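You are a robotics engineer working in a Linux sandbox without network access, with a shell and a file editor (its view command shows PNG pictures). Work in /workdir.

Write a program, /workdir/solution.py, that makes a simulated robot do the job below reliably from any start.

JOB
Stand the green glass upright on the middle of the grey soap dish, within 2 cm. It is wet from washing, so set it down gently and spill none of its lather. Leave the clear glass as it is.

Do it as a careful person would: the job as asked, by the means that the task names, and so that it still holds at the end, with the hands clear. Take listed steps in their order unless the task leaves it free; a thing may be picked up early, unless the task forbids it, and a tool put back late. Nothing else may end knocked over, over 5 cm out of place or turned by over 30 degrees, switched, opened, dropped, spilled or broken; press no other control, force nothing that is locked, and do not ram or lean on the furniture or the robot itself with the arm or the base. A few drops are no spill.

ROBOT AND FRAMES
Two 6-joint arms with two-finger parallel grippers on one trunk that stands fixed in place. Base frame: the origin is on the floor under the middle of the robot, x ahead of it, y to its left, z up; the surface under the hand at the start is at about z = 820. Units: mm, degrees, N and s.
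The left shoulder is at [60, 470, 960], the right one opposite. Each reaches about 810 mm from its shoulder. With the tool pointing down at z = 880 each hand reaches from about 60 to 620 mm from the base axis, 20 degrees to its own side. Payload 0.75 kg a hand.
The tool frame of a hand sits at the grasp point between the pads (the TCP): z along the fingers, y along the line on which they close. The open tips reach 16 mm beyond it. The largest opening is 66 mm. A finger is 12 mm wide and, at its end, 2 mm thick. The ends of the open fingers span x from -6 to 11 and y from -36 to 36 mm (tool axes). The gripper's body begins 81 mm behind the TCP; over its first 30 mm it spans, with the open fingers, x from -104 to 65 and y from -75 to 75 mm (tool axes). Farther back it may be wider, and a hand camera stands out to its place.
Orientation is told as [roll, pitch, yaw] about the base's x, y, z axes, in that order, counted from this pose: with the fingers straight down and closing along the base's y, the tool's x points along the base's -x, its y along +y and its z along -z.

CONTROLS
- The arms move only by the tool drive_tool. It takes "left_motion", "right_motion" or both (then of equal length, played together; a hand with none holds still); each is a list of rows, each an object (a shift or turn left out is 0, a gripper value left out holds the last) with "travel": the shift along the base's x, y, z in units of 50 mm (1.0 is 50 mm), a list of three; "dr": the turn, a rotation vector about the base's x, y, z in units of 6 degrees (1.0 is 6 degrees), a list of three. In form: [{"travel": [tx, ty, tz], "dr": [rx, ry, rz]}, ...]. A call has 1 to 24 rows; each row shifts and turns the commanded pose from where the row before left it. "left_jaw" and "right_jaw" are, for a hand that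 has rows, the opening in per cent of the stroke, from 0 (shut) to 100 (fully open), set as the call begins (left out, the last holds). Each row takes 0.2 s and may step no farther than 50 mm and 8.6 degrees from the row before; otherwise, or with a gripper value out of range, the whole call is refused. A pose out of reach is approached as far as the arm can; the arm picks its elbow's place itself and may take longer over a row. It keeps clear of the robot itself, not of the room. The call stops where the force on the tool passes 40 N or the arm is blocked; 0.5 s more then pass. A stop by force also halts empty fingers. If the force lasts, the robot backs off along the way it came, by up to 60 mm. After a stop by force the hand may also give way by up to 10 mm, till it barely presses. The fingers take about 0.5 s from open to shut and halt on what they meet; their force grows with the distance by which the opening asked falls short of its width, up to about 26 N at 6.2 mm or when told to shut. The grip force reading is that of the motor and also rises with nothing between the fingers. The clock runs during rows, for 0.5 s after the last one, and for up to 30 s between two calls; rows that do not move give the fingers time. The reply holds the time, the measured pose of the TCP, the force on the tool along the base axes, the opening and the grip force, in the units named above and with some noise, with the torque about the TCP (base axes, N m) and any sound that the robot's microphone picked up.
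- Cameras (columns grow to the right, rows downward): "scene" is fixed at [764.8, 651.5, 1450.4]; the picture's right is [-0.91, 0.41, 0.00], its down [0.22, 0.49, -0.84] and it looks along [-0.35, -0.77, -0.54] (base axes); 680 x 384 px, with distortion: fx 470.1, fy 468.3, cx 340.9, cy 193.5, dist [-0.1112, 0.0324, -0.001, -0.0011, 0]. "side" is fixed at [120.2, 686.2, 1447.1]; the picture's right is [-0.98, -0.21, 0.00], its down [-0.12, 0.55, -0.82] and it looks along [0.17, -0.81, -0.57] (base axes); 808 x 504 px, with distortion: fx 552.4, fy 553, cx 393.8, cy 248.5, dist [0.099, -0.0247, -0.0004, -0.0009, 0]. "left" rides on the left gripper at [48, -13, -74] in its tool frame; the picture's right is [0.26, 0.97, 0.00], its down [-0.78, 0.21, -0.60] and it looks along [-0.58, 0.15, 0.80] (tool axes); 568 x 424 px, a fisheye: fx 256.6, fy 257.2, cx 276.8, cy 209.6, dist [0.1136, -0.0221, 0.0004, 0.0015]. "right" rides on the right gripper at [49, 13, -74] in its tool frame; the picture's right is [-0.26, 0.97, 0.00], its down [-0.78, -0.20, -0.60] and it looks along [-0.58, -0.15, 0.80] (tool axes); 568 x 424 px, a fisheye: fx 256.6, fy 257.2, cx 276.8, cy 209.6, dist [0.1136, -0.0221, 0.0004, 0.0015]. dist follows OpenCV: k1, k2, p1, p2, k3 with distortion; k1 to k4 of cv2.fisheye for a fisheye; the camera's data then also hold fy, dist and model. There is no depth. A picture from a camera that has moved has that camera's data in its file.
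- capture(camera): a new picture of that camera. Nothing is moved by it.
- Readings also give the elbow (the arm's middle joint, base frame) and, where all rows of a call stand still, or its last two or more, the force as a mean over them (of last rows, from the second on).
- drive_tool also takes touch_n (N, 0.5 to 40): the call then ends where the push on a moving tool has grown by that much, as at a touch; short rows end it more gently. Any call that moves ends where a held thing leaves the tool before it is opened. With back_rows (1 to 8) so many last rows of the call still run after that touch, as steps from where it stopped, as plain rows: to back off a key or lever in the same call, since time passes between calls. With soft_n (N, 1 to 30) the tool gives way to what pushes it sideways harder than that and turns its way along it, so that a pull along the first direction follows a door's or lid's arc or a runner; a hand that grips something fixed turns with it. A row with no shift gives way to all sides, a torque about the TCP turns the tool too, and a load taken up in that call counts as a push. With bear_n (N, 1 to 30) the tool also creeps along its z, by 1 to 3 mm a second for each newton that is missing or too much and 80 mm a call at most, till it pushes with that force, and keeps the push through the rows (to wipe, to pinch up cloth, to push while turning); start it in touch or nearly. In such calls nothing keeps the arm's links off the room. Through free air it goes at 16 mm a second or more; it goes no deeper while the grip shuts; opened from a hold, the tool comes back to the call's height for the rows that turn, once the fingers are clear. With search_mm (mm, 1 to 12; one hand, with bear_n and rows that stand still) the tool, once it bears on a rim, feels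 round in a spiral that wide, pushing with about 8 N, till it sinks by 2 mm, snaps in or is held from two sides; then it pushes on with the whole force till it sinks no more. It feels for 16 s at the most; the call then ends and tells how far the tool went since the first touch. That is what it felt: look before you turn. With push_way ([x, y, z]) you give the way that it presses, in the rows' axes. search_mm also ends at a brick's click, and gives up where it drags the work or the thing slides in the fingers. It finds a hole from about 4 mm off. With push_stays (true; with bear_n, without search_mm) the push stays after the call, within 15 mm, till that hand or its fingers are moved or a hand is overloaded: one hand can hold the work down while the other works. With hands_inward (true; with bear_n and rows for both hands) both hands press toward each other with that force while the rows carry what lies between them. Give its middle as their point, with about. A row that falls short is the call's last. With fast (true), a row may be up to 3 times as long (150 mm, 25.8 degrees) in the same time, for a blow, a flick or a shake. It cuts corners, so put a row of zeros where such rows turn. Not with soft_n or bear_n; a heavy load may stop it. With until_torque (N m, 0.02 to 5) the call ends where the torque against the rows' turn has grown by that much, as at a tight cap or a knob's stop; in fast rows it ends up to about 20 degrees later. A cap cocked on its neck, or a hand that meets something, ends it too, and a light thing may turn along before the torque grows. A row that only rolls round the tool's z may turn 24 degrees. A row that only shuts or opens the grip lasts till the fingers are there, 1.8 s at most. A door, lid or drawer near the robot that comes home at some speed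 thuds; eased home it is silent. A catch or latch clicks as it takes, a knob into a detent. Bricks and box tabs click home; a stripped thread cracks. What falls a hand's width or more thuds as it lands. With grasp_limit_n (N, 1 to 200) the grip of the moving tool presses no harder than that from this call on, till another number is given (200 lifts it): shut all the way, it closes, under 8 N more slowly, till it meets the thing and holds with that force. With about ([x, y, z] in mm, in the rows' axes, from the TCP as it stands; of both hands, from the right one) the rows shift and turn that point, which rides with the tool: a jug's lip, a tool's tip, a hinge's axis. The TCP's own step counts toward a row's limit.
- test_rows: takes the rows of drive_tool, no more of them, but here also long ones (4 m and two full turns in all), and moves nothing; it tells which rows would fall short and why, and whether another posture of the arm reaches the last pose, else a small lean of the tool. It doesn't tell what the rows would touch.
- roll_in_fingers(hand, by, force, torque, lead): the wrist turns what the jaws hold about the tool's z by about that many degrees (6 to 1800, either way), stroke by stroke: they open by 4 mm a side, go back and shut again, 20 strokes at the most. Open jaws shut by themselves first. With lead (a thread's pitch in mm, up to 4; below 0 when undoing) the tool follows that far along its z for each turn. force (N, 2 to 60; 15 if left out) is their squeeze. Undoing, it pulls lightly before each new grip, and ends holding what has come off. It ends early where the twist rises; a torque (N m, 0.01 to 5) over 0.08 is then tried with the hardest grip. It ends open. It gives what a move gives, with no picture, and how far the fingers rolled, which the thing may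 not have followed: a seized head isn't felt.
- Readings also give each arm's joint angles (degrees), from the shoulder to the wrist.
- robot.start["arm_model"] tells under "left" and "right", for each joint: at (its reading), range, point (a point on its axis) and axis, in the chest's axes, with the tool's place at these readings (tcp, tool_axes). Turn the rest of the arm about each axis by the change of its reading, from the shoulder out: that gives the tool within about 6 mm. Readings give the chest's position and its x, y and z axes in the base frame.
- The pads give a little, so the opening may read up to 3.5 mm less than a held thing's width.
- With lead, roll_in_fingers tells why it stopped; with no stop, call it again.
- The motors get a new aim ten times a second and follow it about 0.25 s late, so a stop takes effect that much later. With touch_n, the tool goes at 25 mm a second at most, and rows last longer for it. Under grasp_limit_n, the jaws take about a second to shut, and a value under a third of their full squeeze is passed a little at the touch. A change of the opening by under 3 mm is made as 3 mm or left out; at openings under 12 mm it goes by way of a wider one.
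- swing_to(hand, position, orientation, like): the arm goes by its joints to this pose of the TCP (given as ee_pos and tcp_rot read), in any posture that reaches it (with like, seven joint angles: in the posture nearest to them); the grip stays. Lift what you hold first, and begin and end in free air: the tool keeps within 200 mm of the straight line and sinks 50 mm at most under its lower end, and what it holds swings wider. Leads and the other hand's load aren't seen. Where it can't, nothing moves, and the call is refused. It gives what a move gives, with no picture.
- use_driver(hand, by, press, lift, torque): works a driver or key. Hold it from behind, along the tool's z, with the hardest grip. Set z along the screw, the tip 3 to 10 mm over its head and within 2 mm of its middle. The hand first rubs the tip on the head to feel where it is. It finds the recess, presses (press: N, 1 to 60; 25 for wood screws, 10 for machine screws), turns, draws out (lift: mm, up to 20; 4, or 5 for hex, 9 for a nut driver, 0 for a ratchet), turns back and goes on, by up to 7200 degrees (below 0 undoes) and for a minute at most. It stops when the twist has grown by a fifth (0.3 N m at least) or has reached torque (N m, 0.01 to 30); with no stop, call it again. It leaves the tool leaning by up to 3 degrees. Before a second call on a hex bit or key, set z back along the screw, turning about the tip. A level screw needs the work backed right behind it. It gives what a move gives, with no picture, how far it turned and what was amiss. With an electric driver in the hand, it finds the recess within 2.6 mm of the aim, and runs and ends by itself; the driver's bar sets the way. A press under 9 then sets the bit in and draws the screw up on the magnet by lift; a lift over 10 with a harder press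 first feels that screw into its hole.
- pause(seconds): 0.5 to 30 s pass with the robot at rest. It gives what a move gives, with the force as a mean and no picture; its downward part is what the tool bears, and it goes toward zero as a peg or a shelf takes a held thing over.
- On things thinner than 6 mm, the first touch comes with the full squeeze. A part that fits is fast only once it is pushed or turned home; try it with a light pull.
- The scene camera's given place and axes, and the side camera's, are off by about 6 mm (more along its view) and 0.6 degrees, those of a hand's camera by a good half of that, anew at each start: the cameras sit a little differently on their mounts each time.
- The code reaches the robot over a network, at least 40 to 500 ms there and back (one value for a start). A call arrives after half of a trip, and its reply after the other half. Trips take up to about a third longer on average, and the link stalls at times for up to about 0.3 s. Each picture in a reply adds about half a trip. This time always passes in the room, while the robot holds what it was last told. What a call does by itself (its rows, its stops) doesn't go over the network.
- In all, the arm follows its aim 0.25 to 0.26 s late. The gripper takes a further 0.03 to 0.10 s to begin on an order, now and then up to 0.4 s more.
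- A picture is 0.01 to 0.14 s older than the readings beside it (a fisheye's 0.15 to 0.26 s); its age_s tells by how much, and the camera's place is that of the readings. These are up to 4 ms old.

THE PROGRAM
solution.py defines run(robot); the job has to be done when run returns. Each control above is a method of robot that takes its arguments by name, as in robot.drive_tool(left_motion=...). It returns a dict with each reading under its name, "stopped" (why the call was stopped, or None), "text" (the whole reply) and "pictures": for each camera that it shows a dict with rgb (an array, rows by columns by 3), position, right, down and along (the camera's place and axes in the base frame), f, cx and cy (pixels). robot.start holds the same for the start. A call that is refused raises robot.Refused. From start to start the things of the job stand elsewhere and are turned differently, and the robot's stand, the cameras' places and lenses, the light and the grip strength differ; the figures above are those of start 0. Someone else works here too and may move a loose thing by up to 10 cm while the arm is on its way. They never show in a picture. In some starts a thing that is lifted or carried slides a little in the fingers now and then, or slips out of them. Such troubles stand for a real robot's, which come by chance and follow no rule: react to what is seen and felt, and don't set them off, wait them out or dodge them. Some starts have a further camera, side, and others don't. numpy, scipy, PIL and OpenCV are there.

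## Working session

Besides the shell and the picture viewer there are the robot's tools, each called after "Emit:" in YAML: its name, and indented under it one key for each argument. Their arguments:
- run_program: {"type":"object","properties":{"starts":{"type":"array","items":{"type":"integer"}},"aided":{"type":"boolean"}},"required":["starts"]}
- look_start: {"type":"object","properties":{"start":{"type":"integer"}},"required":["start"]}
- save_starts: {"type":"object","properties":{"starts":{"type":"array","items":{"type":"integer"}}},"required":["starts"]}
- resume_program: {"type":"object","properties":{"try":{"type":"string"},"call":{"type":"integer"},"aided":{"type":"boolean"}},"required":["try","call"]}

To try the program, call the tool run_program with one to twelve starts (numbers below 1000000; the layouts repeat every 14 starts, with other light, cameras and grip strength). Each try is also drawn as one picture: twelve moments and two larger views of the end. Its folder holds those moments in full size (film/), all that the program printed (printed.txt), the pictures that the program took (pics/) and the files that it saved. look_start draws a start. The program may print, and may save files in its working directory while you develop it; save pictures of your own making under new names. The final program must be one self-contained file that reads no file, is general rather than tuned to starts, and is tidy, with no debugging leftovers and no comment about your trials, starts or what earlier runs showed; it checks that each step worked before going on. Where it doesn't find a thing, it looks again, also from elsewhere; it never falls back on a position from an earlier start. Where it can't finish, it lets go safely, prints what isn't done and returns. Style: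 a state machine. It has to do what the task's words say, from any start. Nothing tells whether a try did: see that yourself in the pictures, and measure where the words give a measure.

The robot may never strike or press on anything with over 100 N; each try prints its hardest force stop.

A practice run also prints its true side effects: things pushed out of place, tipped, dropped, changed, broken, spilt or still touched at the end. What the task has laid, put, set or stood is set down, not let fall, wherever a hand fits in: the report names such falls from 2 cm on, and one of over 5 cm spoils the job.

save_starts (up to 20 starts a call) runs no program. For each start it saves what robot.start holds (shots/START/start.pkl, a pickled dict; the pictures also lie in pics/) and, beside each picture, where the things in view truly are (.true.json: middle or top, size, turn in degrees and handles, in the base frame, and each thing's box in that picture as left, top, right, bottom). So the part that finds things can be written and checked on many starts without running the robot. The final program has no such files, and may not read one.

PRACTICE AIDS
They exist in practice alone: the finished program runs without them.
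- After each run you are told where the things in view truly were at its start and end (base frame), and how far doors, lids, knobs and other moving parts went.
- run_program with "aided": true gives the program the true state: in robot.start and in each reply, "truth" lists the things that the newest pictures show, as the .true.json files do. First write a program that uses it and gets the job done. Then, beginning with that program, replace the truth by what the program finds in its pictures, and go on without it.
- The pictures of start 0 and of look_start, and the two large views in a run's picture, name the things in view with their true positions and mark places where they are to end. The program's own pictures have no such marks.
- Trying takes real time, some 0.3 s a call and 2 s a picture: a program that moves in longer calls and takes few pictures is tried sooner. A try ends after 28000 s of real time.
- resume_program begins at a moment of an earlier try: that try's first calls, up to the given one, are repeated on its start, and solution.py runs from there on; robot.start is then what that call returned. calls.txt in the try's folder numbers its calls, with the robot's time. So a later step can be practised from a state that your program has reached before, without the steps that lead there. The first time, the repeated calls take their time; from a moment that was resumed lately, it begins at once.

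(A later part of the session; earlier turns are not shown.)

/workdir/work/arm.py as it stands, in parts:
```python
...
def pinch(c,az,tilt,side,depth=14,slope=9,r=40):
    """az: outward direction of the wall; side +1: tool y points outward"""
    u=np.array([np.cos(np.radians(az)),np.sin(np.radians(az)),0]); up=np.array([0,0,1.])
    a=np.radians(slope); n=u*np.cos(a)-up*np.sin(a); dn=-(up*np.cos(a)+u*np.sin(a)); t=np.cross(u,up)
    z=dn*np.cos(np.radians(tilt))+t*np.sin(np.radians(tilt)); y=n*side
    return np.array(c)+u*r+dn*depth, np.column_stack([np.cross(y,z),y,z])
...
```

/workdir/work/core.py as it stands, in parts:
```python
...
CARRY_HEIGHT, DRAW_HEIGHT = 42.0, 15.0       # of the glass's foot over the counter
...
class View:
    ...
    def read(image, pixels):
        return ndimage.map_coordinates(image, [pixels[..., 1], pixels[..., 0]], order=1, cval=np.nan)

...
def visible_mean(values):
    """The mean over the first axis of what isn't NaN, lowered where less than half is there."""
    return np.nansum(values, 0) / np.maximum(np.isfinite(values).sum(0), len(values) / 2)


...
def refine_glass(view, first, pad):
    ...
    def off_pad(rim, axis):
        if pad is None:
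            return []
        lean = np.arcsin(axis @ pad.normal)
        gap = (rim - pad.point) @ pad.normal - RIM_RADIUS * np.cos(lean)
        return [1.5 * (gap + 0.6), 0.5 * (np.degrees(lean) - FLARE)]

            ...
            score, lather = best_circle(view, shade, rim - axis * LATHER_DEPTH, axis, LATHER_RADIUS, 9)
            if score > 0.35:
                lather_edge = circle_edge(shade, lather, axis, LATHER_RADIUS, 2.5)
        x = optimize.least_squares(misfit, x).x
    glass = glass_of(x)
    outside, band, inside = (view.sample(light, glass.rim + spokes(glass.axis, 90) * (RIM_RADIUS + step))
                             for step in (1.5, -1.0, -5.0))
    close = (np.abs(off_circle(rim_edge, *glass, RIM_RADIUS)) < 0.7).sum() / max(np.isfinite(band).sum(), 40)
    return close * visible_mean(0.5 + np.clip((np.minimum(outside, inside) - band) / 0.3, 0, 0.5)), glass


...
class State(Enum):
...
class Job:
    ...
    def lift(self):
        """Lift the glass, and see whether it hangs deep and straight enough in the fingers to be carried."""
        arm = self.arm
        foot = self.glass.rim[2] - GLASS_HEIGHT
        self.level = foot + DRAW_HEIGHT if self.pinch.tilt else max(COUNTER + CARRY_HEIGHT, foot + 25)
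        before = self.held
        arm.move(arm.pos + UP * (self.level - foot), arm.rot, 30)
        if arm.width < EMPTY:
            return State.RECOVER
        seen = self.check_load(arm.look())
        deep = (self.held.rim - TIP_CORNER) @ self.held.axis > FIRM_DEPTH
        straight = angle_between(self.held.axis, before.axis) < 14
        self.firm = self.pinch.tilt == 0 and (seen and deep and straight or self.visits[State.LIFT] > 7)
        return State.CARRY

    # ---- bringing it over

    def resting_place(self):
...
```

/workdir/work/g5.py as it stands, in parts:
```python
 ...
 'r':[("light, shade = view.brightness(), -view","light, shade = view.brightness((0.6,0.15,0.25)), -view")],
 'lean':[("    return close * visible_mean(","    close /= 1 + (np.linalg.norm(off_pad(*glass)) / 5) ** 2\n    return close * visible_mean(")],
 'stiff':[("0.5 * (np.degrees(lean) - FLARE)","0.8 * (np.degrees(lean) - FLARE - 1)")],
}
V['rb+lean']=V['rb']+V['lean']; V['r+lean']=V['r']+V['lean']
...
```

```bash
cd /workdir && sed -n 545,745p work/core.py
```

```text
            last = joints
        self.send(aims, **options)
        lag = self.aim - self.joints
        slid = (np.abs(self.joints - before) > 0.25) & ((lead - self.bias) * way > 0.99 * JOINT_PLAY)
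        bias = np.where(slid, lag - way * JOINT_PLAY, np.clip(self.bias, lag - JOINT_PLAY, lag + JOINT_PLAY))
        self.bias = np.clip(bias, -MOST_BIAS, MOST_BIAS)

    def follow(self, path, **options):
        """Go through these joint angles.

        With the arm nearly straight, the joints' friction alone can read as the limit force,
        so there a stop by force is passed over as long as the arm gets on.
        """
        for _ in range(10):
            before = self.joints
            try:
                return self.lead_through(path, **options)
            except Stopped as stop:
                stuck = np.abs(self.joints - before).max() < 0.3
                if stuck or self.stretch(self.pos, self.rot) < 555 or "force" not in str(stop):
                    raise
            nearest = np.abs(np.array(path) - self.joints).sum(1).argmin()
            path = path[min(nearest + 1, len(path) - 1):]
        raise Stopped("the arm is stopped by force again and again")

    def move(self, pos, rot, speed):
        """Go along a straight line at this mean speed, easing in and out, as far as the arm reaches."""
        shift, twist = pos - self.pos, turn_vector(rot @ self.rot.T)
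        rows = min(int(max(np.linalg.norm(shift), 4 * np.linalg.norm(twist)) / speed / ROW_TIME) + 1, MOST_ROWS - 1)
        path, joints = [], self.joints
        for t in np.arange(1, rows + 1) / rows:
            t -= 0.6 * np.sin(2 * np.pi * t) / (2 * np.pi)
            p, r = self.pos + shift * t, turn(twist * t) @ self.rot
            p -= heading(self.bearing(p)) * max(self.stretch(p, r) - FULL_REACH, 0)
            joints = self.inverse(p, r, joints)[0]
            path.append(joints)
        self.follow(path + [joints])

    def settle(self, pos, rot, speed):
        for _ in range(2):
            if np.linalg.norm(pos - self.pos) < 2.5 and np.linalg.norm(turn_vector(rot @ self.rot.T)) < 1.5:
                break
            self.move(pos, rot, speed)

    def travel(self, pos, rot, jaw):
        """Take the empty hand through free air, by the joints."""
        goal = self.posture(pos, rot)
        if goal is None:
            raise Stopped("the pose is out of reach")
        rows = int(max(np.abs(goal - self.joints).max() / 6, np.linalg.norm(pos - self.pos) / 35)) + 1
        self.follow([*np.linspace(self.joints, goal, rows + 1)[1:], goal, goal], jaw=jaw)

    def withdraw(self, distance):
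        self.move(self.pos - self.rot[:, 2] * distance, self.rot, 60)

    def set_jaw(self, opening, rows, **options):
        """Open or shut the fingers, with the arm at ease in the middle of its play."""
        self.send([self.joints + self.bias] * rows, jaw=opening, **options)

    def feel_down(self, depth):
        """Sink in small steps until something bears the hand. Tells whether that happened within this depth."""
        start, rot, joints, lead = self.pos, self.rot, self.joints, self.aim - self.joints
        free = self.push
        for sunk in np.arange(4, depth, 4):
            aims = []
            for z in (sunk - 2, sunk):
                joints = self.inverse(start - UP * z, rot, joints)[0]
                aims.append(joints + lead)
            self.send(aims)
            if self.push - free > TOUCH_FORCE or sunk - (start[2] - self.pos[2]) > 9:
                return True
            free = min(free, self.push)
        return False

    def view(self, picture):
        """A picture of this hand's camera, with the camera in its true place and the fingers left out."""
        view = View(picture)
        self.rot = Rotation.from_matrix(view.axes.T @ self.mount[1]).as_matrix()
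        self.pos = view.eye - self.rot @ self.mount[0]
        view.eye = view.eye + self.rot @ self.camera_shift
        for part in FINGER_HULLS:
            for side in (-1, 1):
                view.hide(self.pos + (part + [0, self.width / 2, 0]) * [1, side, 1] @ self.rot.T, 3)
        return view

    def look(self):
        return self.view(self.robot.capture(camera=self.name)["pictures"][self.name])


def pinch_pose(arm, rim, pinch):
    """The tool's pose on the wall of an upright glass, with one finger inside it.

    Untilted, it takes the side nearest to the shoulder. Tilted about the closing axis, it takes
    the side towards the robot's middle and reaches farther, but can't go as deep: the part of the
    finger below the rim lies across the curved wall as a chord, which is kept short and centred.
    """
    t, lean, edge = np.radians([pinch.tilt, pinch.lean, 90 - FINGER_TAPER - pinch.tilt])
    aside = np.degrees(np.arctan2(np.sin(t), np.cos(t) * np.sin(lean) + RIM_RADIUS / HAND_LENGTH))
    outward = heading(arm.bearing(rim) + 180 + arm.side * aside)
    y = arm.side * (outward * np.cos(lean) - UP * np.sin(lean))
    down = -(UP * np.cos(lean) + outward * np.sin(lean))
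    forward = np.cross(y, down)
    z = down * np.cos(t) + forward * np.sin(t)
    rot = np.column_stack([np.cross(y, z), y, z])
    front = TIP_WIDTH * np.cos(t)
    depth = min(40, (LONGEST_CHORD - front) * np.tan(edge))
    rear = depth / np.tan(edge)
    radius = RIM_RADIUS - 1.5 - (front + rear) ** 2 / (16 * RIM_RADIUS)
    corner = rim + outward * radius + down * depth + forward * ((rear - front) / 2 - 3)
    return corner - rot @ TIP_CORNER, rot


def best_pinch(arm, rim):
    """The first of the pinches with which the arm reaches a glass; the last if none does."""
    for pinch in PINCHES:
        reach = np.interp(pinch.tilt, [25, 55], [EASY_REACH, FULL_REACH])
        pose = pinch_pose(arm, rim, pinch)
        if arm.stretch(*pose) <= reach and arm.posture(*pose) is not None:
            break
    return pinch


# ---------------------------------------------------------------- the job

class State(Enum):
    SURVEY = auto()
    SEARCH = auto()
    PLAN = auto()
    APPROACH = auto()
    HOVER = auto()
    STRADDLE = auto()
    GRIP = auto()
    LIFT = auto()
    CARRY = auto()
    SIGHT = auto()
    ALIGN = auto()
    LOWER = auto()
    RELEASE = auto()
    VERIFY = auto()
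    RECOVER = auto()
    GIVE_UP = auto()
    FINISH = auto()
    END = auto()


class Job:
    """Each state is a method that does one step, checks it and names the next state."""

    MOST_VISITS = 20

    def __init__(self, robot):
        self.robot = robot
        self.arms = [Arm(robot, "left"), Arm(robot, "right")]
        self.visits = Counter()
        self.arm = None          # the arm at work
        self.pinch = None        # how it takes the glass
        self.glass = None        # where the glass was last seen standing
        self.held = None         # the glass in the tool's axes, while it is in the hand
        self.firm = False        # whether that hold is fit to carry with
        self.pick = None         # the tool's axes when it closed
        self.dish = None         # middle of the dish's top
        self.spots = None        # places between the arms, and how bare they look
        self.goal = None         # where the glass's foot is to be set down
        self.level = None        # how high its foot is on the way there
        self.for_dish = False    # whether that is the dish
        self.nudge = None        # from a glass that stands off the dish's middle to that middle
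        self.trouble = None

    def run(self):
        state = State.SURVEY
        while state is not State.END:
            self.visits[state] += 1
            if self.visits[state] > self.MOST_VISITS and not self.visits[State.GIVE_UP]:
                state = self.fail(f"the step {state.name} failed again and again")
                continue
            try:
                state = getattr(self, state.name.lower())()
            except (Stopped, self.robot.Refused) as reason:
                print(f"{state.name} was stopped: {reason}")
                state = State.END if state in (State.GIVE_UP, State.FINISH) else State.RECOVER

    def fail(self, trouble):
        self.trouble = trouble
        return State.GIVE_UP

    # ---- finding

    def views(self):
        """Pictures of all cameras, each with how far off (mm) it may put things on the counter."""
        names = self.robot.start["pictures"]
        if self.visits[State.SURVEY] == 1 and self.arm is None:
            pictures = names
        else:
            pictures = {name: self.robot.capture(camera=name)["pictures"][name] for name in names}
        hands = {arm.name: arm for arm in self.arms}
        return [(hands[name].view(picture), 36) if name in hands else (View(picture), 12)
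                for name, picture in pictures.items()]

    def locate(self, views, scorer, last, least):
        """The place within reach on which the cameras agree best, or None if it scores too little."""
        step = 6.0
```

```bash
cd /workdir && python - <<'EOF'
p='work/core.py'
s=open(p).read()
old="""        self.firm = self.pinch.tilt == 0 and (seen and deep and straight or self.visits[State.LIFT] > 7)
        return State.CARRY
"""
new="""        self.firm = self.pinch.tilt == 0 and (seen and deep and straight or self.visits[State.LIFT] > 7)
        if not self.firm:
            self.level = foot + DRAW_HEIGHT
        return State.CARRY
"""
assert s.count(old)==1
s=s.replace(old,new)
old="""    return close * visible_mean(0.5 + np.clip((np.minimum(outside, inside) - band) / 0.3, 0, 0.5)), glass
"""
new="""    close /= 1 + (np.linalg.norm(off_pad(*glass)) / 5) ** 2
    return close * visible_mean(0.5 + np.clip((np.minimum(outside, inside) - band) / 0.3, 0, 0.5)), glass
"""
assert s.count(old)==1
s=s.replace(old,new)
open(p,'w').write(s)
EOF
awk 'length>120{print FILENAME": "FNR": "length}' work/core.py; python -m pyflakes work/core.py 2>&1 | head; cat work/build.sh; cat work/dev.py; cat work/tr.sh
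```

```text
python3.13: No module named pyflakes
cd /workdir; cat work/core.py work/dev.py > solution.py; python -c "import solution"


# ---- development trace
import pickle
class _Proxy:
    def __init__(s, robot): s.r=robot; s.start=robot.start; s.Refused=robot.Refused; s.log=[]; s.t=0; s.truth={}; s.out=open('trace.txt','w')
    def note(s,*a): print('%6.1f'%s.t,*a,file=s.out,flush=True)
    def __getattr__(s,name):
        def call(**kw):
            r=getattr(s.r,name)(**kw); s.log.append((name,kw,r)); s.t=r.get('time_s',s.t)
            if name=='capture':
                o=''
                for t in r.get('truth',[]):
                    if t['name']=='glass' and t['size'][2]==75: o+=f" TRUE glass {t['centre']} tilt {t['tilt']}"
                    if t['name']=='soap dish': o+=f" TRUE dish {t['centre']}"
                s.note('  cap',len(s.log),kw['camera'],o)
            elif r.get('stopped'): s.note('  STOP',len(s.log),r['stopped'][:90].replace('\n',' '))
            return r
        return call
def run(robot):
    P=_Proxy(robot); np.set_printoptions(precision=1,suppress=True); G=globals()
    def wrap(name):
        f=getattr(Job,name)
        def g(self):
            a=self.arm; P.note(name.upper(),*((a.name,a.pos,'w',a.width,'pinch',self.pinch and tuple(self.pinch),'elbow %.0f'%a.joints[2]) if a else ()))
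            if name in('align','lower'): P.note('   goal',self.goal,'held',self.held.rim,np.degrees(self.held.axis),'off',self.load_pose(self.goal)[0]-a.pos)
            if name=='release' and self.goal is not None: P.note('   off',a.pos-self.load_pose(self.goal)[0])
            if name=='lift': P.note('   held',self.held.rim,np.degrees(self.held.axis))
            return f(self)
        setattr(Job,name,g)
    if not G.get('_w'):
        for s in State:
            if s is not State.END: wrap(s.name.lower())
    fg,fd,rg=fit_glass,fit_dish,refine_glass; Q=[0]
    def g0(*a):
        r=rg(*a); Q.append(r[0]); return r
    G['refine_glass']=g0
    def g1(view,guess,reach,pad=None):
        Q[:]=[0]; r=fg(view,guess,reach,pad); P.log.append(('fit_glass',(view.eye,np.packbits(view.hidden),tuple(guess),reach),r and tuple(r)))
        P.note('   glass q%.2f'%max(Q),*(('mid',r.rim-38*r.axis,'axis',np.degrees(r.axis[:2]),'d',r.rim-guess.rim) if r else ('NONE',))); return r
    def g2(view,guess,reach):
        Q[:]=[0]; r=fd(view,guess,reach); P.log.append(('fit_dish',(view.eye,np.packbits(view.hidden),guess,reach),None if r is None else (r,max(Q))))
        P.note('   dish','NONE' if r is None else r,'share %.2f'%max(Q)); return r
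    rd=refine_dish
    def g3(*a):
        r=rd(*a); Q.append(r[0]); return r
    G['refine_dish']=g3
    G['fit_glass'],G['fit_dish']=g1,g2
    try: Job(P).run()
    finally:
        P.note('END'); pickle.dump((robot.start,P.log),open('log.pkl','wb')); G['fit_glass'],G['fit_dish'],G['refine_glass']=fg,fd,rg; G['refine_dish']=rd
cat /workdir/runs/$1*/trace.txt | sed 's/TRUE dish.*//; s/stopped in //; s/(right hand)//; s/the commanded pose is now the measured one//; s/  */ /g' | cut -c1-${2:-150}
```

```bash
cd /workdir && sh work/build.sh && python -c "
import numpy as np; print(np.linalg.norm([]))"
```

```text
0.0
```

Emit:
run_program:
  starts: [73,76,90,67]
  aided: true

```text
start 73: the program ran to its end; ended at 131 s after 75 calls; force stops 0; side effects: none; picture: runs/033_start73/film.png
truly, at the start (base frame, mm): glass middle [710.0, -373.0, 857.0], turned 57.0 degrees; soap dish middle [340.0, 200.0, 832.0], turned 180.0 degrees; white lid middle [585.0, 445.0, 1030.0], turned -60.0 degrees; microfibre cloth middle [534.0, -427.0, 827.0], its own corners [[467.0, -348.0, 821.0], [465.0, -361.0, 823.0], [461.0, -359.0, 827.0], [472.0, -351.0, 831.0]], 27% lying open; water bottle middle [585.0, 445.0, 926.0], turned -60.0 degrees
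truly, at the end (base frame, mm): glass middle [340.0, 201.0, 867.0], turned 105.0 degrees; soap dish middle [340.0, 200.0, 832.0], turned 180.0 degrees; white lid middle [585.0, 445.0, 1030.0], turned -60.0 degrees; water bottle middle [585.0, 445.0, 926.0], turned -60.0 degrees; microfibre cloth middle [534.0, -427.0, 827.0], its own corners [[467.0, -348.0, 821.0], [465.0, -361.0, 823.0], [461.0, -359.0, 827.0], [472.0, -351.0, 831.0]], 27% lying open; dish soap pump middle [673.0, 499.0, 991.0], slid to -0.0 (shut 0.0, open 15.0); top right drawer middle [431.0, 420.0, 664.0], slid to 0.0 (shut 0.0, open 380.0); notice card middle [477.0, -620.0, 820.0], turned -90.0 degrees
truly, parts that move: dish soap pump slides from 0 (shut) to 15 (open) mm: -0 at the start, -0 to -0 on the way, -0 at the end; top right drawer slides from 0 (shut) to 380 (open) mm: 0 at the start, 0 to 0 on the way, 0 at the end; foam soap pump slides from 0 (shut) to 15 (open) mm: -0 at the start, -0 to -0 on the way, -0 at the end; socket lid turns from 0 (shut) to 100 (open) degrees: -0 at the start, -0 to -0 on the way, -0 at the end; tap lever turns from 0 (shut) to 25 (open) degrees: -0 at the start, -0 to -0 on the way, -0 at the end; temperature lever turns from -45 (shut) to 45 (open) degrees: -3 at the start, -3 to -3 on the way, -3 at the end; drain stopper turns from 0 (shut) to 90 (open) degrees: 90 at the start, 90 to 90 on the way, 90 at the end
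The green glass stands on the soap dish, 1 mm from its middle.

start 76: the program ran to its end; ended at 184 s after 135 calls; force stops 3, the hardest at 40 N; side effects: none; picture: runs/033_start76/film.png
truly, at the start (base frame, mm): glass middle [786.0, -393.0, 857.0], turned -138.0 degrees; soap dish middle [422.0, 159.0, 832.0], turned -126.0 degrees; water bottle middle [585.0, 445.0, 926.0], turned -60.0 degrees
truly, at the end (base frame, mm): glass middle [428.0, 161.0, 867.0], turned -72.0 degrees; soap dish middle [422.0, 159.0, 832.0], turned -126.0 degrees; white lid middle [585.0, 445.0, 1030.0], turned -60.0 degrees; water bottle middle [585.0, 445.0, 926.0], turned -60.0 degrees; microfibre cloth middle [534.0, -427.0, 827.0], its own corners [[467.0, -348.0, 821.0], [465.0, -361.0, 823.0], [461.0, -359.0, 827.0], [472.0, -351.0, 831.0]], 27% lying open; dish soap pump middle [673.0, 499.0, 991.0], slid to -0.0 (shut 0.0, open 15.0); top right drawer middle [431.0, 420.0, 664.0], slid to 0.0 (shut 0.0, open 380.0); notice card middle [477.0, -620.0, 820.0], turned -90.0 degrees
truly, parts that move: top right drawer slides from 0 (shut) to 380 (open) mm: 0 at the start, 0 to 0 on the way, 0 at the end; tap lever turns from 0 (shut) to 25 (open) degrees: -0 at the start, -0 to -0 on the way, -0 at the end; temperature lever turns from -45 (shut) to 45 (open) degrees: -3 at the start, -3 to -3 on the way, -3 at the end; drain stopper turns from 0 (shut) to 90 (open) degrees: 90 at the start, 90 to 90 on the way, 90 at the end; foam soap pump slides from 0 (shut) to 15 (open) mm: -0 at the start, -0 to -0 on the way, -0 at the end; socket lid turns from 0 (shut) to 100 (open) degrees: -0 at the start, -0 to -0 on the way, -0 at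 the end; dish soap pump slides from 0 (shut) to 15 (open) mm: -0 at the start, -0 to -0 on the way, -0 at the end
The green glass stands on the soap dish, 7 mm from its middle.

start 90: the program ran to its end; ended at 188 s after 142 calls; force stops 2, the hardest at 40 N; side effects: soap dish was pushed out of place; picture: runs/033_start90/film.png
truly, at the start (base frame, mm): glass middle [786.0, -393.0, 857.0], turned -138.0 degrees; soap dish middle [422.0, 159.0, 832.0], turned -126.0 degrees; microfibre cloth middle [534.0, -427.0, 827.0], its own corners [[467.0, -348.0, 821.0], [465.0, -361.0, 823.0], [461.0, -359.0, 827.0], [472.0, -351.0, 831.0]], 27% lying open; notice card middle [477.0, -620.0, 820.0], turned -90.0 degrees
truly, at the end (base frame, mm): glass middle [413.0, 216.0, 867.0], turned -61.0 degrees; soap dish middle [409.0, 214.0, 832.0], turned -105.0 degrees; white lid middle [585.0, 445.0, 1030.0], turned -60.0 degrees; water bottle middle [585.0, 445.0, 926.0], turned -60.0 degrees; microfibre cloth middle [534.0, -427.0, 827.0], its own corners [[467.0, -348.0, 821.0], [465.0, -361.0, 823.0], [461.0, -359.0, 827.0], [472.0, -351.0, 831.0]], 27% lying open; dish soap pump middle [673.0, 499.0, 991.0], slid to -0.0 (shut 0.0, open 15.0); notice card middle [477.0, -620.0, 820.0], turned -90.0 degrees
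truly, parts that move: dish soap pump slides from 0 (shut) to 15 (open) mm: -0 at the start, -0 to -0 on the way, -0 at the end; top right drawer slides from 0 (shut) to 380 (open) mm: 0 at the start, 0 to 0 on the way, 0 at the end; tap lever turns from 0 (shut) to 25 (open) degrees: -0 at the start, -0 to -0 on the way, -0 at the end; drain stopper turns from 0 (shut) to 90 (open) degrees: 90 at the start, 90 to 90 on the way, 90 at the end; temperature lever turns from -45 (shut) to 45 (open) degrees: -3 at the start, -3 to -3 on the way, -3 at the end; foam soap pump slides from 0 (shut) to 15 (open) mm: -0 at the start, -0 to -0 on the way, -0 at the end; socket lid turns from 0 (shut) to 100 (open) degrees: -0 at the start, -0 to -0 on the way, -0 at the end; brown hair clip wing turns from 0 (shut) to 50 (open) degrees: -0 at the start, -0 to -0 on the way, -0 at the end
The green glass stands on the soap dish, 6 mm from its middle.

start 67: the program ran to its end; ended at 141 s after 77 calls; force stops 0; side effects: none; picture: runs/033_start67/film.png
truly, at the start (base frame, mm): glass middle [731.0, -375.0, 857.0], turned -164.0 degrees; soap dish middle [305.0, 147.0, 832.0], turned 67.0 degrees; microfibre cloth middle [534.0, -427.0, 827.0], its own corners [[467.0, -348.0, 821.0], [465.0, -361.0, 823.0], [461.0, -359.0, 827.0], [472.0, -351.0, 831.0]], 27% lying open
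truly, at the end (base frame, mm): glass middle [310.0, 147.0, 867.0], turned -113.0 degrees; soap dish middle [305.0, 147.0, 832.0], turned 67.0 degrees; white lid middle [585.0, 445.0, 1030.0], turned -60.0 degrees; water bottle middle [585.0, 445.0, 926.0], turned -60.0 degrees; microfibre cloth middle [534.0, -427.0, 827.0], its own corners [[467.0, -348.0, 821.0], [465.0, -361.0, 823.0], [461.0, -359.0, 827.0], [472.0, -351.0, 831.0]], 27% lying open; dish soap pump middle [673.0, 499.0, 991.0], slid to -0.0 (shut 0.0, open 15.0); top right drawer middle [431.0, 420.0, 664.0], slid to 0.0 (shut 0.0, open 380.0); notice card middle [477.0, -620.0, 820.0], turned -90.0 degrees
truly, parts that move: dish soap pump slides from 0 (shut) to 15 (open) mm: -0 at the start, -0 to -0 on the way, -0 at the end; top right drawer slides from 0 (shut) to 380 (open) mm: 0 at the start, 0 to 0 on the way, 0 at the end; tap lever turns from 0 (shut) to 25 (open) degrees: -0 at the start, -0 to -0 on the way, -0 at the end; drain stopper turns from 0 (shut) to 90 (open) degrees: 90 at the start, 90 to 90 on the way, 90 at the end; temperature lever turns from -45 (shut) to 45 (open) degrees: -3 at the start, -3 to -3 on the way, -3 at the end; foam soap pump slides from 0 (shut) to 15 (open) mm: -0 at the start, -0 to -0 on the way, -0 at the end; socket lid turns from 0 (shut) to 100 (open) degrees: -0 at the start, -0 to -0 on the way, -0 at the end
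The green glass stands on the soap dish, 6 mm from its middle.
```

```bash
cd /workdir && cat runs/033_start90/trace.txt | sed 's/  */ /g' | cut -c1-190
```

```text
 0.0 SURVEY
 0.0 PLAN
 4.0 APPROACH right [ 357. -267.9 1024.9] w 66.0 pinch (15.75, 40) elbow 96
 11.9 cap 4 right TRUE glass [786.0, -393.0, 857.0] tilt 0 TRUE dish [422.0, 159.0, 832.0]
 11.9 glass q0.80 mid [ 786. -391.2 843. ] axis [ 2.2 -2.5] d [ 1.5 1.1 -14.1]
 11.9 HOVER right [ 708.1 -387. 938.3] w 35.9 pinch (15.75, 40) elbow 63
 13.8 cap 7 right TRUE glass [786.0, -393.0, 857.0] tilt 0 TRUE dish [422.0, 159.0, 832.0]
 13.8 glass q0.84 mid [ 788.1 -392.4 844. ] axis [ 2. -2.3] d [ 1.9 -1. 1.1]
 13.8 STRADDLE right [ 732.2 -377.2 914.2] w 35.9 pinch (15.75, 40) elbow 58
 16.3 cap 10 right TRUE glass [786.0, -393.0, 857.0] tilt 0 TRUE dish [422.0, 159.0, 832.0]
 16.3 glass q0.78 mid [ 788.5 -394.7 847.8] axis [ 5. -1.9] d [ 2.5 -2. 3.7]
 17.8 cap 13 right TRUE glass [786.0, -393.0, 857.0] tilt 0 TRUE dish [422.0, 159.0, 832.0]
 17.8 glass q0.71 mid [ 788.5 -392.2 846.7] axis [ 4.5 -5.1] d [-0.4 0.3 -1.2]
 17.8 GRIP right [ 772.5 -367.8 876.9] w 35.9 pinch (15.75, 40) elbow 36
 21.4 LIFT right [ 771.9 -367.9 877.1] w 8.3 pinch (15.75, 40) elbow 35
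 21.4 held [ 2.4 37.8 -7.1] [ 36.7 9.3 -43. ]
 22.8 cap 18 right TRUE glass [788.0, -398.0, 866.0] tilt 6 TRUE dish [422.0, 159.0, 832.0]
 22.8 glass q0.73 mid [ 793.6 -399.2 853.9] axis [-2. 3.5] d [ 1.1 -0.5 -7.2]
 22.8 CARRY right [ 771.6 -367.6 882.5] w 8.3 pinch (15.75, 40) elbow 33
 22.8 ALIGN right [ 771.6 -367.6 882.5] w 8.3 pinch (15.75, 40) elbow 33
 22.8 goal [ 701.6 -404.7 809.5] held [-1.8 37. -1.3] [ 36.2 10.7 -43.1] off [-92.7 -5.9 -3.9]
 24.3 STOP 20 stopped in row 3 (right hand): the force on the tool passed its limit at 40 N (the reading
 25.4 STOP 21 stopped in row 3 (right hand): the force on the tool passed its limit at 40 N (the reading
 28.4 cap 23 right TRUE glass [708.0, -401.0, 878.0] tilt 9 TRUE dish [422.0, 159.0, 832.0]
 28.4 glass q0.72 mid [ 712.7 -399.9 866.8] axis [-5.3 -4.1] d [ 8.8 2.8 -7.2]
 28.4 LOWER right [ 679.7 -375.3 905. ] w 5.2 pinch (15.75, 40) elbow 78
 28.4 goal [ 701.6 -404.7 809.5] held [-0.5 38.8 10.3] [ 32.8 10.7 -45.8] off [ -9.9 -2. -18.3]
 33.8 RELEASE right [ 670.5 -375.8 892.8] w 5.2 pinch (15.75, 40) elbow 76
 33.8 off [0.7 1.5 6. ]
 38.2 PLAN right [ 624.3 -403.5 970. ] w 36.1 pinch (15.75, 40) elbow 84
 38.2 APPROACH right [ 624.3 -403.5 970. ] w 36.1 pinch (15, 0) elbow 84
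 41.6 cap 33 right TRUE glass [699.0, -399.0, 857.0] tilt 0 TRUE dish [422.0, 159.0, 832.0]
 41.6 glass q0.89 mid [ 694.1 -399.4 847. ] axis [ 2.4 -1.4] d [-4.8 2.1 -5.4]
 41.6 PLAN right [ 644.2 -407.5 951.8] w 36.1 pinch (15, 0) elbow 50
 41.6 APPROACH right [ 644.2 -407.5 951.8] w 36.1 pinch (12, 0) elbow 50
 43.1 cap 36 right TRUE glass [699.0, -399.0, 857.0] tilt 0 TRUE dish [422.0, 159.0, 832.0]
 43.1 glass q0.84 mid [ 694.1 -399.9 847.2] axis [ 2.4 -1.4] d [ 0.1 -0.6 0.3]
 43.1 HOVER right [ 642.9 -406.4 949.3] w 36.1 pinch (12, 0) elbow 48
 45.0 cap 39 right TRUE glass [699.0, -399.0, 857.0] tilt 0 TRUE dish [422.0, 159.0, 832.0]
 45.0 glass q0.88 mid [ 695.9 -401. 847.7] axis [ 2.7 -1.3] d [ 2. -1. 0.4]
 45.0 STRADDLE right [ 649.8 -405.9 916.8] w 36.1 pinch (12, 0) elbow 51
 47.6 cap 42 right TRUE glass [699.0, -399.0, 857.0] tilt 0 TRUE dish [422.0, 159.0, 832.0]
 47.6 glass q0.84 mid [ 699.4 -402.5 849. ] axis [ 2.7 -1.4] d [ 3.4 -1.6 1.3]
 49.0 GRIP right [ 664.8 -407.5 861.7] w 36.1 pinch (12, 0) elbow 47
 52.1 LIFT right [ 665. -407.8 861.9] w 3.9 pinch (12, 0) elbow 47
 52.1 held [ 0.3 40. -20.9] [ -1.6 9.3 -56.5]
 54.6 cap 48 right TRUE glass [704.0, -398.0, 895.0] tilt 5 TRUE dish [422.0, 159.0, 832.0]
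 54.6 glass q0.59 mid [ 701.8 -400.2 888.8] axis [ 0.8 -0.4] d [ 0.1 3.4 -8.1]
 54.6 CARRY right [ 667.3 -407.7 906.7] w 3.9 pinch (12, 0) elbow 38
 54.6 ALIGN right [ 667.3 -407.7 906.7] w 3.9 pinch (12, 0) elbow 38
 54.6 goal [360. -30. 820.] held [ 3.7 38.9 -12.8] [ -0.5 11.9 -56.1] off [-326.3 345.2 -31.6]
 60.7 cap 51 right TRUE glass [354.0, -26.0, 908.0] tilt 4 TRUE dish [422.0, 159.0, 832.0]
 60.7 glass q0.82 mid [359.2 -36.5 900.6] axis [-1.3 -1. ] d [ 0.8 1.1 -3. ]
 60.7 LOWER right [340.6 -69.9 921.5] w 3.9 pinch (12, 0) elbow 87
 60.7 goal [360. -30. 820.] held [ 3.6 39.7 -9.7] [ 0.7 9.3 -56.5] off [ -1.1 5.9 -41.8]
 66.1 RELEASE right [341.6 -61.9 889.5] w 3.9 pinch (12, 0) elbow 86
 66.1 off [2.2 2.1 9.8]
 70.6 PLAN right [341.1 -72.3 980.8] w 35.9 pinch (12, 0) elbow 79
 73.5 APPROACH left [ 299.6 312.5 1067.7] w 66.0 pinch (12, 0) elbow 104
 76.5 cap 62 left TRUE glass [355.0, -18.0, 857.0] tilt 0 TRUE dish [422.0, 159.0, 832.0]
 76.5 glass q0.91 mid [350.5 -29.6 859.4] axis [-3.5 1.2] d [-12.3 0.3 -8. ]
 76.5 HOVER left [328.4 17.4 951.1] w 35.9 pinch (12, 0) elbow 71
 78.2 cap 65 left TRUE glass [355.0, -18.0, 857.0] tilt 0 TRUE dish [422.0, 159.0, 832.0]
 78.2 glass q0.93 mid [349. -30.9 858.6] axis [-3.6 1.5] d [-1.6 -1.1 -0.7]
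 78.2 STRADDLE left [323.8 11.3 927.5] w 35.9 pinch (12, 0) elbow 75
 80.7 cap 68 left TRUE glass [355.0, -18.0, 857.0] tilt 0 TRUE dish [422.0, 159.0, 832.0]
 80.7 glass q0.95 mid [346. -30.1 859.4] axis [-3.2 1.1] d [-2.8 0.6 0.8]
 80.7 GRIP left [328.2 2.2 874. ] w 35.9 pinch (12, 0) elbow 76
 84.3 LIFT left [330. 1.9 874. ] w 2.9 pinch (12, 0) elbow 76
 84.3 held [ 2. -40.5 -15.7] [ 2.2 -9.3 -56.5]
 86.4 cap 73 left TRUE glass [358.0, -21.0, 881.0] tilt 3 TRUE dish [422.0, 159.0, 832.0]
 86.4 glass q0.73 mid [348.5 -29.8 886.1] axis [-3.9 -2.4] d [ -0.8 -1.1 -10.6]
 86.4 CARRY left [330.5 2.4 911.1] w 2.6 pinch (12, 0) elbow 72
 86.4 ALIGN left [330.5 2.4 911.1] w 2.6 pinch (12, 0) elbow 72
 86.4 goal [343.9 -29.4 822.3] held [ 3.3 -38.9 -5.2] [ 4.2 -11.8 -55.9] off [ -2. -0.4 -28. ]
 88.2 cap 76 left TRUE glass [357.0, -21.0, 870.0] tilt 2 TRUE dish [422.0, 159.0, 832.0]
 88.2 glass q0.65 mid [349.4 -30.1 874.8] axis [-6.1 -1. ] d [ 0.3 -0.7 -0.3]
 88.2 LOWER left [329.6 3.1 898.6] w 2.6 pinch (12, 0) elbow 77
 88.2 goal [343.9 -29.4 822.3] held [ 3.4 -39.5 -4.7] [ 7. -11.4 -55.7] off [ -2.6 -0.5 -15.4]
 94.0 RELEASE left [327.8 2.3 885.6] w 2.6 pinch (12, 0) elbow 80
 94.0 off [ 0.9 -0.3 2.5]
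 98.6 PLAN left [321.6 24.1 980.2] w 36.7 pinch (12, 0) elbow 77
 98.6 APPROACH left [321.6 24.1 980.2] w 36.7 pinch (12, 0) elbow 77
 99.8 cap 87 left TRUE glass [355.0, -24.0, 857.0] tilt 0 TRUE dish [422.0, 159.0, 832.0]
 99.8 glass q0.91 mid [350.5 -36.7 860.1] axis [-3.7 1.5] d [ 4.4 -4.5 -2.6]
 99.8 HOVER left [315.1 15.6 963. ] w 36.7 pinch (12, 0) elbow 73
 101.7 cap 90 left TRUE glass [355.0, -24.0, 857.0] tilt 0 TRUE dish [422.0, 159.0, 832.0]
 101.7 glass q0.92 mid [348.9 -35.5 859.7] axis [-3.5 1.4] d [-1.5 1.1 -0.4]
 101.7 STRADDLE left [326. 6.7 929.2] w 36.7 pinch (12, 0) elbow 73
 104.3 cap 93 left TRUE glass [355.0, -24.0, 857.0] tilt 0 TRUE dish [422.0, 159.0, 832.0]
 104.3 glass q0.92 mid [345.3 -35.5 859.3] axis [-3.1 1.3] d [-3.3 -0. -0.3]
 105.7 GRIP left [326.8 -4.6 873.6] w 36.7 pinch (12, 0) elbow 75
 108.8 LIFT left [327.9 -3.2 873.7] w 3.4 pinch (12, 0) elbow 75
 108.8 held [ 0.2 -40.2 -16. ] [ 1.9 -9.3 -56.5]
 111.0 cap 99 left TRUE glass [354.0, -24.0, 894.0] tilt 1 TRUE dish [422.0, 159.0, 832.0]
 111.0 glass q0.85 mid [346. -34.6 895.9] axis [-3.2 0.5] d [-2.3 -0.3 -0.4]
 111.0 CARRY left [328.4 -2.3 910.5] w 3.4 pinch (12, 0) elbow 71
 111.0 SIGHT left [328.4 -2.3 910.5] w 3.4 pinch (12, 0) elbow 71
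 114.3 cap 102 left TRUE glass [467.0, 118.0, 873.0] tilt 9 TRUE dish [421.0, 193.0, 832.0]
 114.3 glass q0.65 mid [460.8 112.4 877. ] axis [2.2 2.4] d [ 4.4 -3.1 -25.8]
 114.3 dish [422.6 187.7 849.8] share 0.39
 114.3 ALIGN left [433.2 141.9 916.9] w 3.1 pinch (12, 0) elbow 87
 114.3 goal [422.6 187.7 829. ] held [ 1.6 -38.9 10.5] [ -3. -12.3 -55.9] off [-39.6 72.6 -12.4]
 118.8 LOWER left [392.8 215. 935.6] w 3.1 pinch (12, 0) elbow 107
 118.8 goal [422.6 187.7 829. ] held [ 1.6 -38.9 10.5] [ -3. -12.3 -55.9] off [ 0.8 -0.6 -31.1]
 124.0 RELEASE left [397.7 211.9 917. ] w 3.1 pinch (12, 0) elbow 109
 124.0 off [ 4.1 -2.5 12.5]
 128.4 VERIFY left [ 374.6 217.9 1009.8] w 35.9 pinch (12, 0) elbow 103
 130.0 cap 117 left TRUE glass [416.0, 194.0, 873.0] tilt 20 TRUE dish [409.0, 214.0, 832.0]
 130.0 glass q0.00 NONE
 131.6 cap 120 left TRUE glass [416.0, 194.0, 873.0] tilt 20 TRUE dish [409.0, 214.0, 832.0]
 131.6 glass q0.72 mid [409.9 195.2 869.2] axis [-3.3 1.7] d [-20.8 10.6 -10.4]
 131.6 dish [410.1 213.3 840.4] share 0.56
 131.6 PLAN left [ 394.3 256.7 1061.5] w 65.8 pinch (12, 0) elbow 91
 131.6 APPROACH left [ 394.3 256.7 1061.5] w 65.8 pinch (12, 0) elbow 91
 134.0 cap 124 left TRUE glass [416.0, 194.0, 873.0] tilt 20 TRUE dish [409.0, 214.0, 832.0]
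 134.0 glass q0.93 mid [413.1 184.9 874. ] axis [-18.7 4.8] d [-7. -8.2 2.6]
 134.0 HOVER left [362.6 232. 964.6] w 35.9 pinch (12, 0) elbow 108
 135.7 cap 127 left TRUE glass [416.0, 194.0, 873.0] tilt 20 TRUE dish [409.0, 214.0, 832.0]
 135.7 glass q0.93 mid [413.3 183.8 873.9] axis [-19.3 4.8] d [-0.2 -1.1 -0.2]
 135.7 STRADDLE left [363.8 218.2 941.2] w 35.9 pinch (12, 0) elbow 110
 138.5 cap 130 left TRUE glass [416.0, 194.0, 873.0] tilt 20 TRUE dish [409.0, 214.0, 832.0]
 138.5 glass q0.79 mid [410.8 182.6 873.2] axis [-20.1 4.9] d [-3. -1.2 -1. ]
 139.8 GRIP left [371.3 207.8 884.7] w 35.9 pinch (12, 0) elbow 112
 143.0 LIFT left [376. 206.4 890.9] w 7.0 pinch (12, 0) elbow 112
 143.0 held [ -2. -38.4 -4. ] [ 9.1 -9.3 -55.8]
 144.8 cap 136 left TRUE glass [410.0, 190.0, 896.0] tilt 4 TRUE dish [409.0, 214.0, 832.0]
 144.8 glass q0.77 mid [403.8 181.6 899. ] axis [-4.7 -2.4] d [-5.1 -5.2 2.9]
 144.8 CARRY left [376.6 207.2 921. ] w 3.9 pinch (12, 0) elbow 109
 144.8 ALIGN left [376.6 207.2 921. ] w 3.9 pinch (12, 0) elbow 109
 144.8 goal [397.5 185.8 833.6] held [ 5.2 -38.7 -7. ] [ 4.8 -11.4 -55.9] off [ -3.4 3.5 -28.3]
 146.7 cap 139 left TRUE glass [406.0, 196.0, 880.0] tilt 2 TRUE dish [409.0, 214.0, 832.0]
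 146.7 glass q0.75 mid [401.3 187.6 881.8] axis [-5.1 -2.8] d [ 0.5 -0.7 -0.9]
 146.7 LOWER left [373. 213.2 904.6] w 3.9 pinch (12, 0) elbow 112
 146.7 goal [397.5 185.8 833.6] held [ 5.4 -39.3 -5.9] [ 6.6 -11.1 -55.8] off [ -1. -2. -11.2]
 151.4 RELEASE left [372.9 210.8 890.8] w 3.9 pinch (12, 0) elbow 113
 151.4 off [ 1. -0.4 -2.6]
 155.9 PLAN left [361.4 226.5 985.6] w 35.9 pinch (12, 0) elbow 108
 155.9 APPROACH left [361.4 226.5 985.6] w 35.9 pinch (12, 0) elbow 108
 157.1 cap 149 left TRUE glass [407.0, 192.0, 867.0] tilt 0 TRUE dish [409.0, 214.0, 832.0]
 157.1 glass q0.88 mid [406.7 182.6 867.3] axis [-4.2 -0.2] d [ 5.8 -1.2 -0.9]
 157.1 HOVER left [355. 218.6 966.8] w 35.9 pinch (12, 0) elbow 108
 159.0 cap 152 left TRUE glass [407.0, 192.0, 867.0] tilt 0 TRUE dish [409.0, 214.0, 832.0]
 159.0 glass q0.83 mid [405.4 183. 867. ] axis [-3.8 -0.3] d [-1.1 0.3 -0.3]
 159.0 STRADDLE left [368. 212.7 935.9] w 35.9 pinch (12, 0) elbow 109
 161.5 cap 155 left TRUE glass [407.0, 192.0, 867.0] tilt 0 TRUE dish [409.0, 214.0, 832.0]
 161.5 glass q0.93 mid [402. 182. 866.7] axis [-3.1 -0.4] d [-2.9 -1.1 -0.3]
 161.5 GRIP left [373.9 206.1 880.7] w 35.9 pinch (12, 0) elbow 112
 165.0 LIFT left [374.4 206.1 880.9] w 3.9 pinch (12, 0) elbow 112
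 165.0 held [ 1.9 -40. -16.4] [ 2.1 -9.3 -56.5]
 167.0 cap 160 left TRUE glass [406.0, 189.0, 894.0] tilt 2 TRUE dish [409.0, 214.0, 832.0]
 167.0 glass q0.70 mid [403. 181. 895.] axis [-5.7 -4.1] d [-1.4 -3.4 -7.4]
 167.0 CARRY left [374.4 206. 915.7] w 3.9 pinch (12, 0) elbow 109
 167.0 SIGHT left [374.4 206. 915.7] w 3.9 pinch (12, 0) elbow 109
 169.1 cap 163 left TRUE glass [451.0, 178.0, 894.0] tilt 1 TRUE dish [409.0, 214.0, 832.0]
 169.1 glass q0.73 mid [444.5 171.1 895.6] axis [-1.6 -1.5] d [-1. 0.7 1.9]
 169.1 dish [405.7 210.4 845.3] share 0.46
 169.1 ALIGN left [418. 195.4 914.5] w 3.9 pinch (12, 0) elbow 99
 169.1 goal [405.7 210.4 829. ] held [ 5.5 -38.7 -11. ] [ 5.1 -11.5 -55.9] off [-37.2 38. -30.4]
 173.1 LOWER left [381.7 234.8 916.9] w 3.9 pinch (12, 0) elbow 113
 173.1 goal [405.7 210.4 829. ] held [ 5.5 -38.7 -11. ] [ 5.1 -11.5 -55.9] off [ -1. -1.4 -32.9]
 178.4 RELEASE left [379. 231.5 887.6] w 3.9 pinch (12, 0) elbow 116
 178.4 off [-1.7 -1.9 3.6]
 182.9 VERIFY left [366.1 246.9 982.4] w 35.9 pinch (12, 0) elbow 110
 184.5 cap 178 left TRUE glass [413.0, 216.0, 867.0] tilt 0 TRUE dish [409.0, 214.0, 832.0]
 184.5 glass q0.78 mid [420.4 207.8 868.8] axis [-4.8 -0.9] d [13.2 0.6 -1.2]
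 184.5 dish [412.4 206.7 846. ] share 0.60
 184.5 FINISH left [ 341.7 239.1 1053.6] w 65.8 pinch (12, 0) elbow 100
 188.0 END
```

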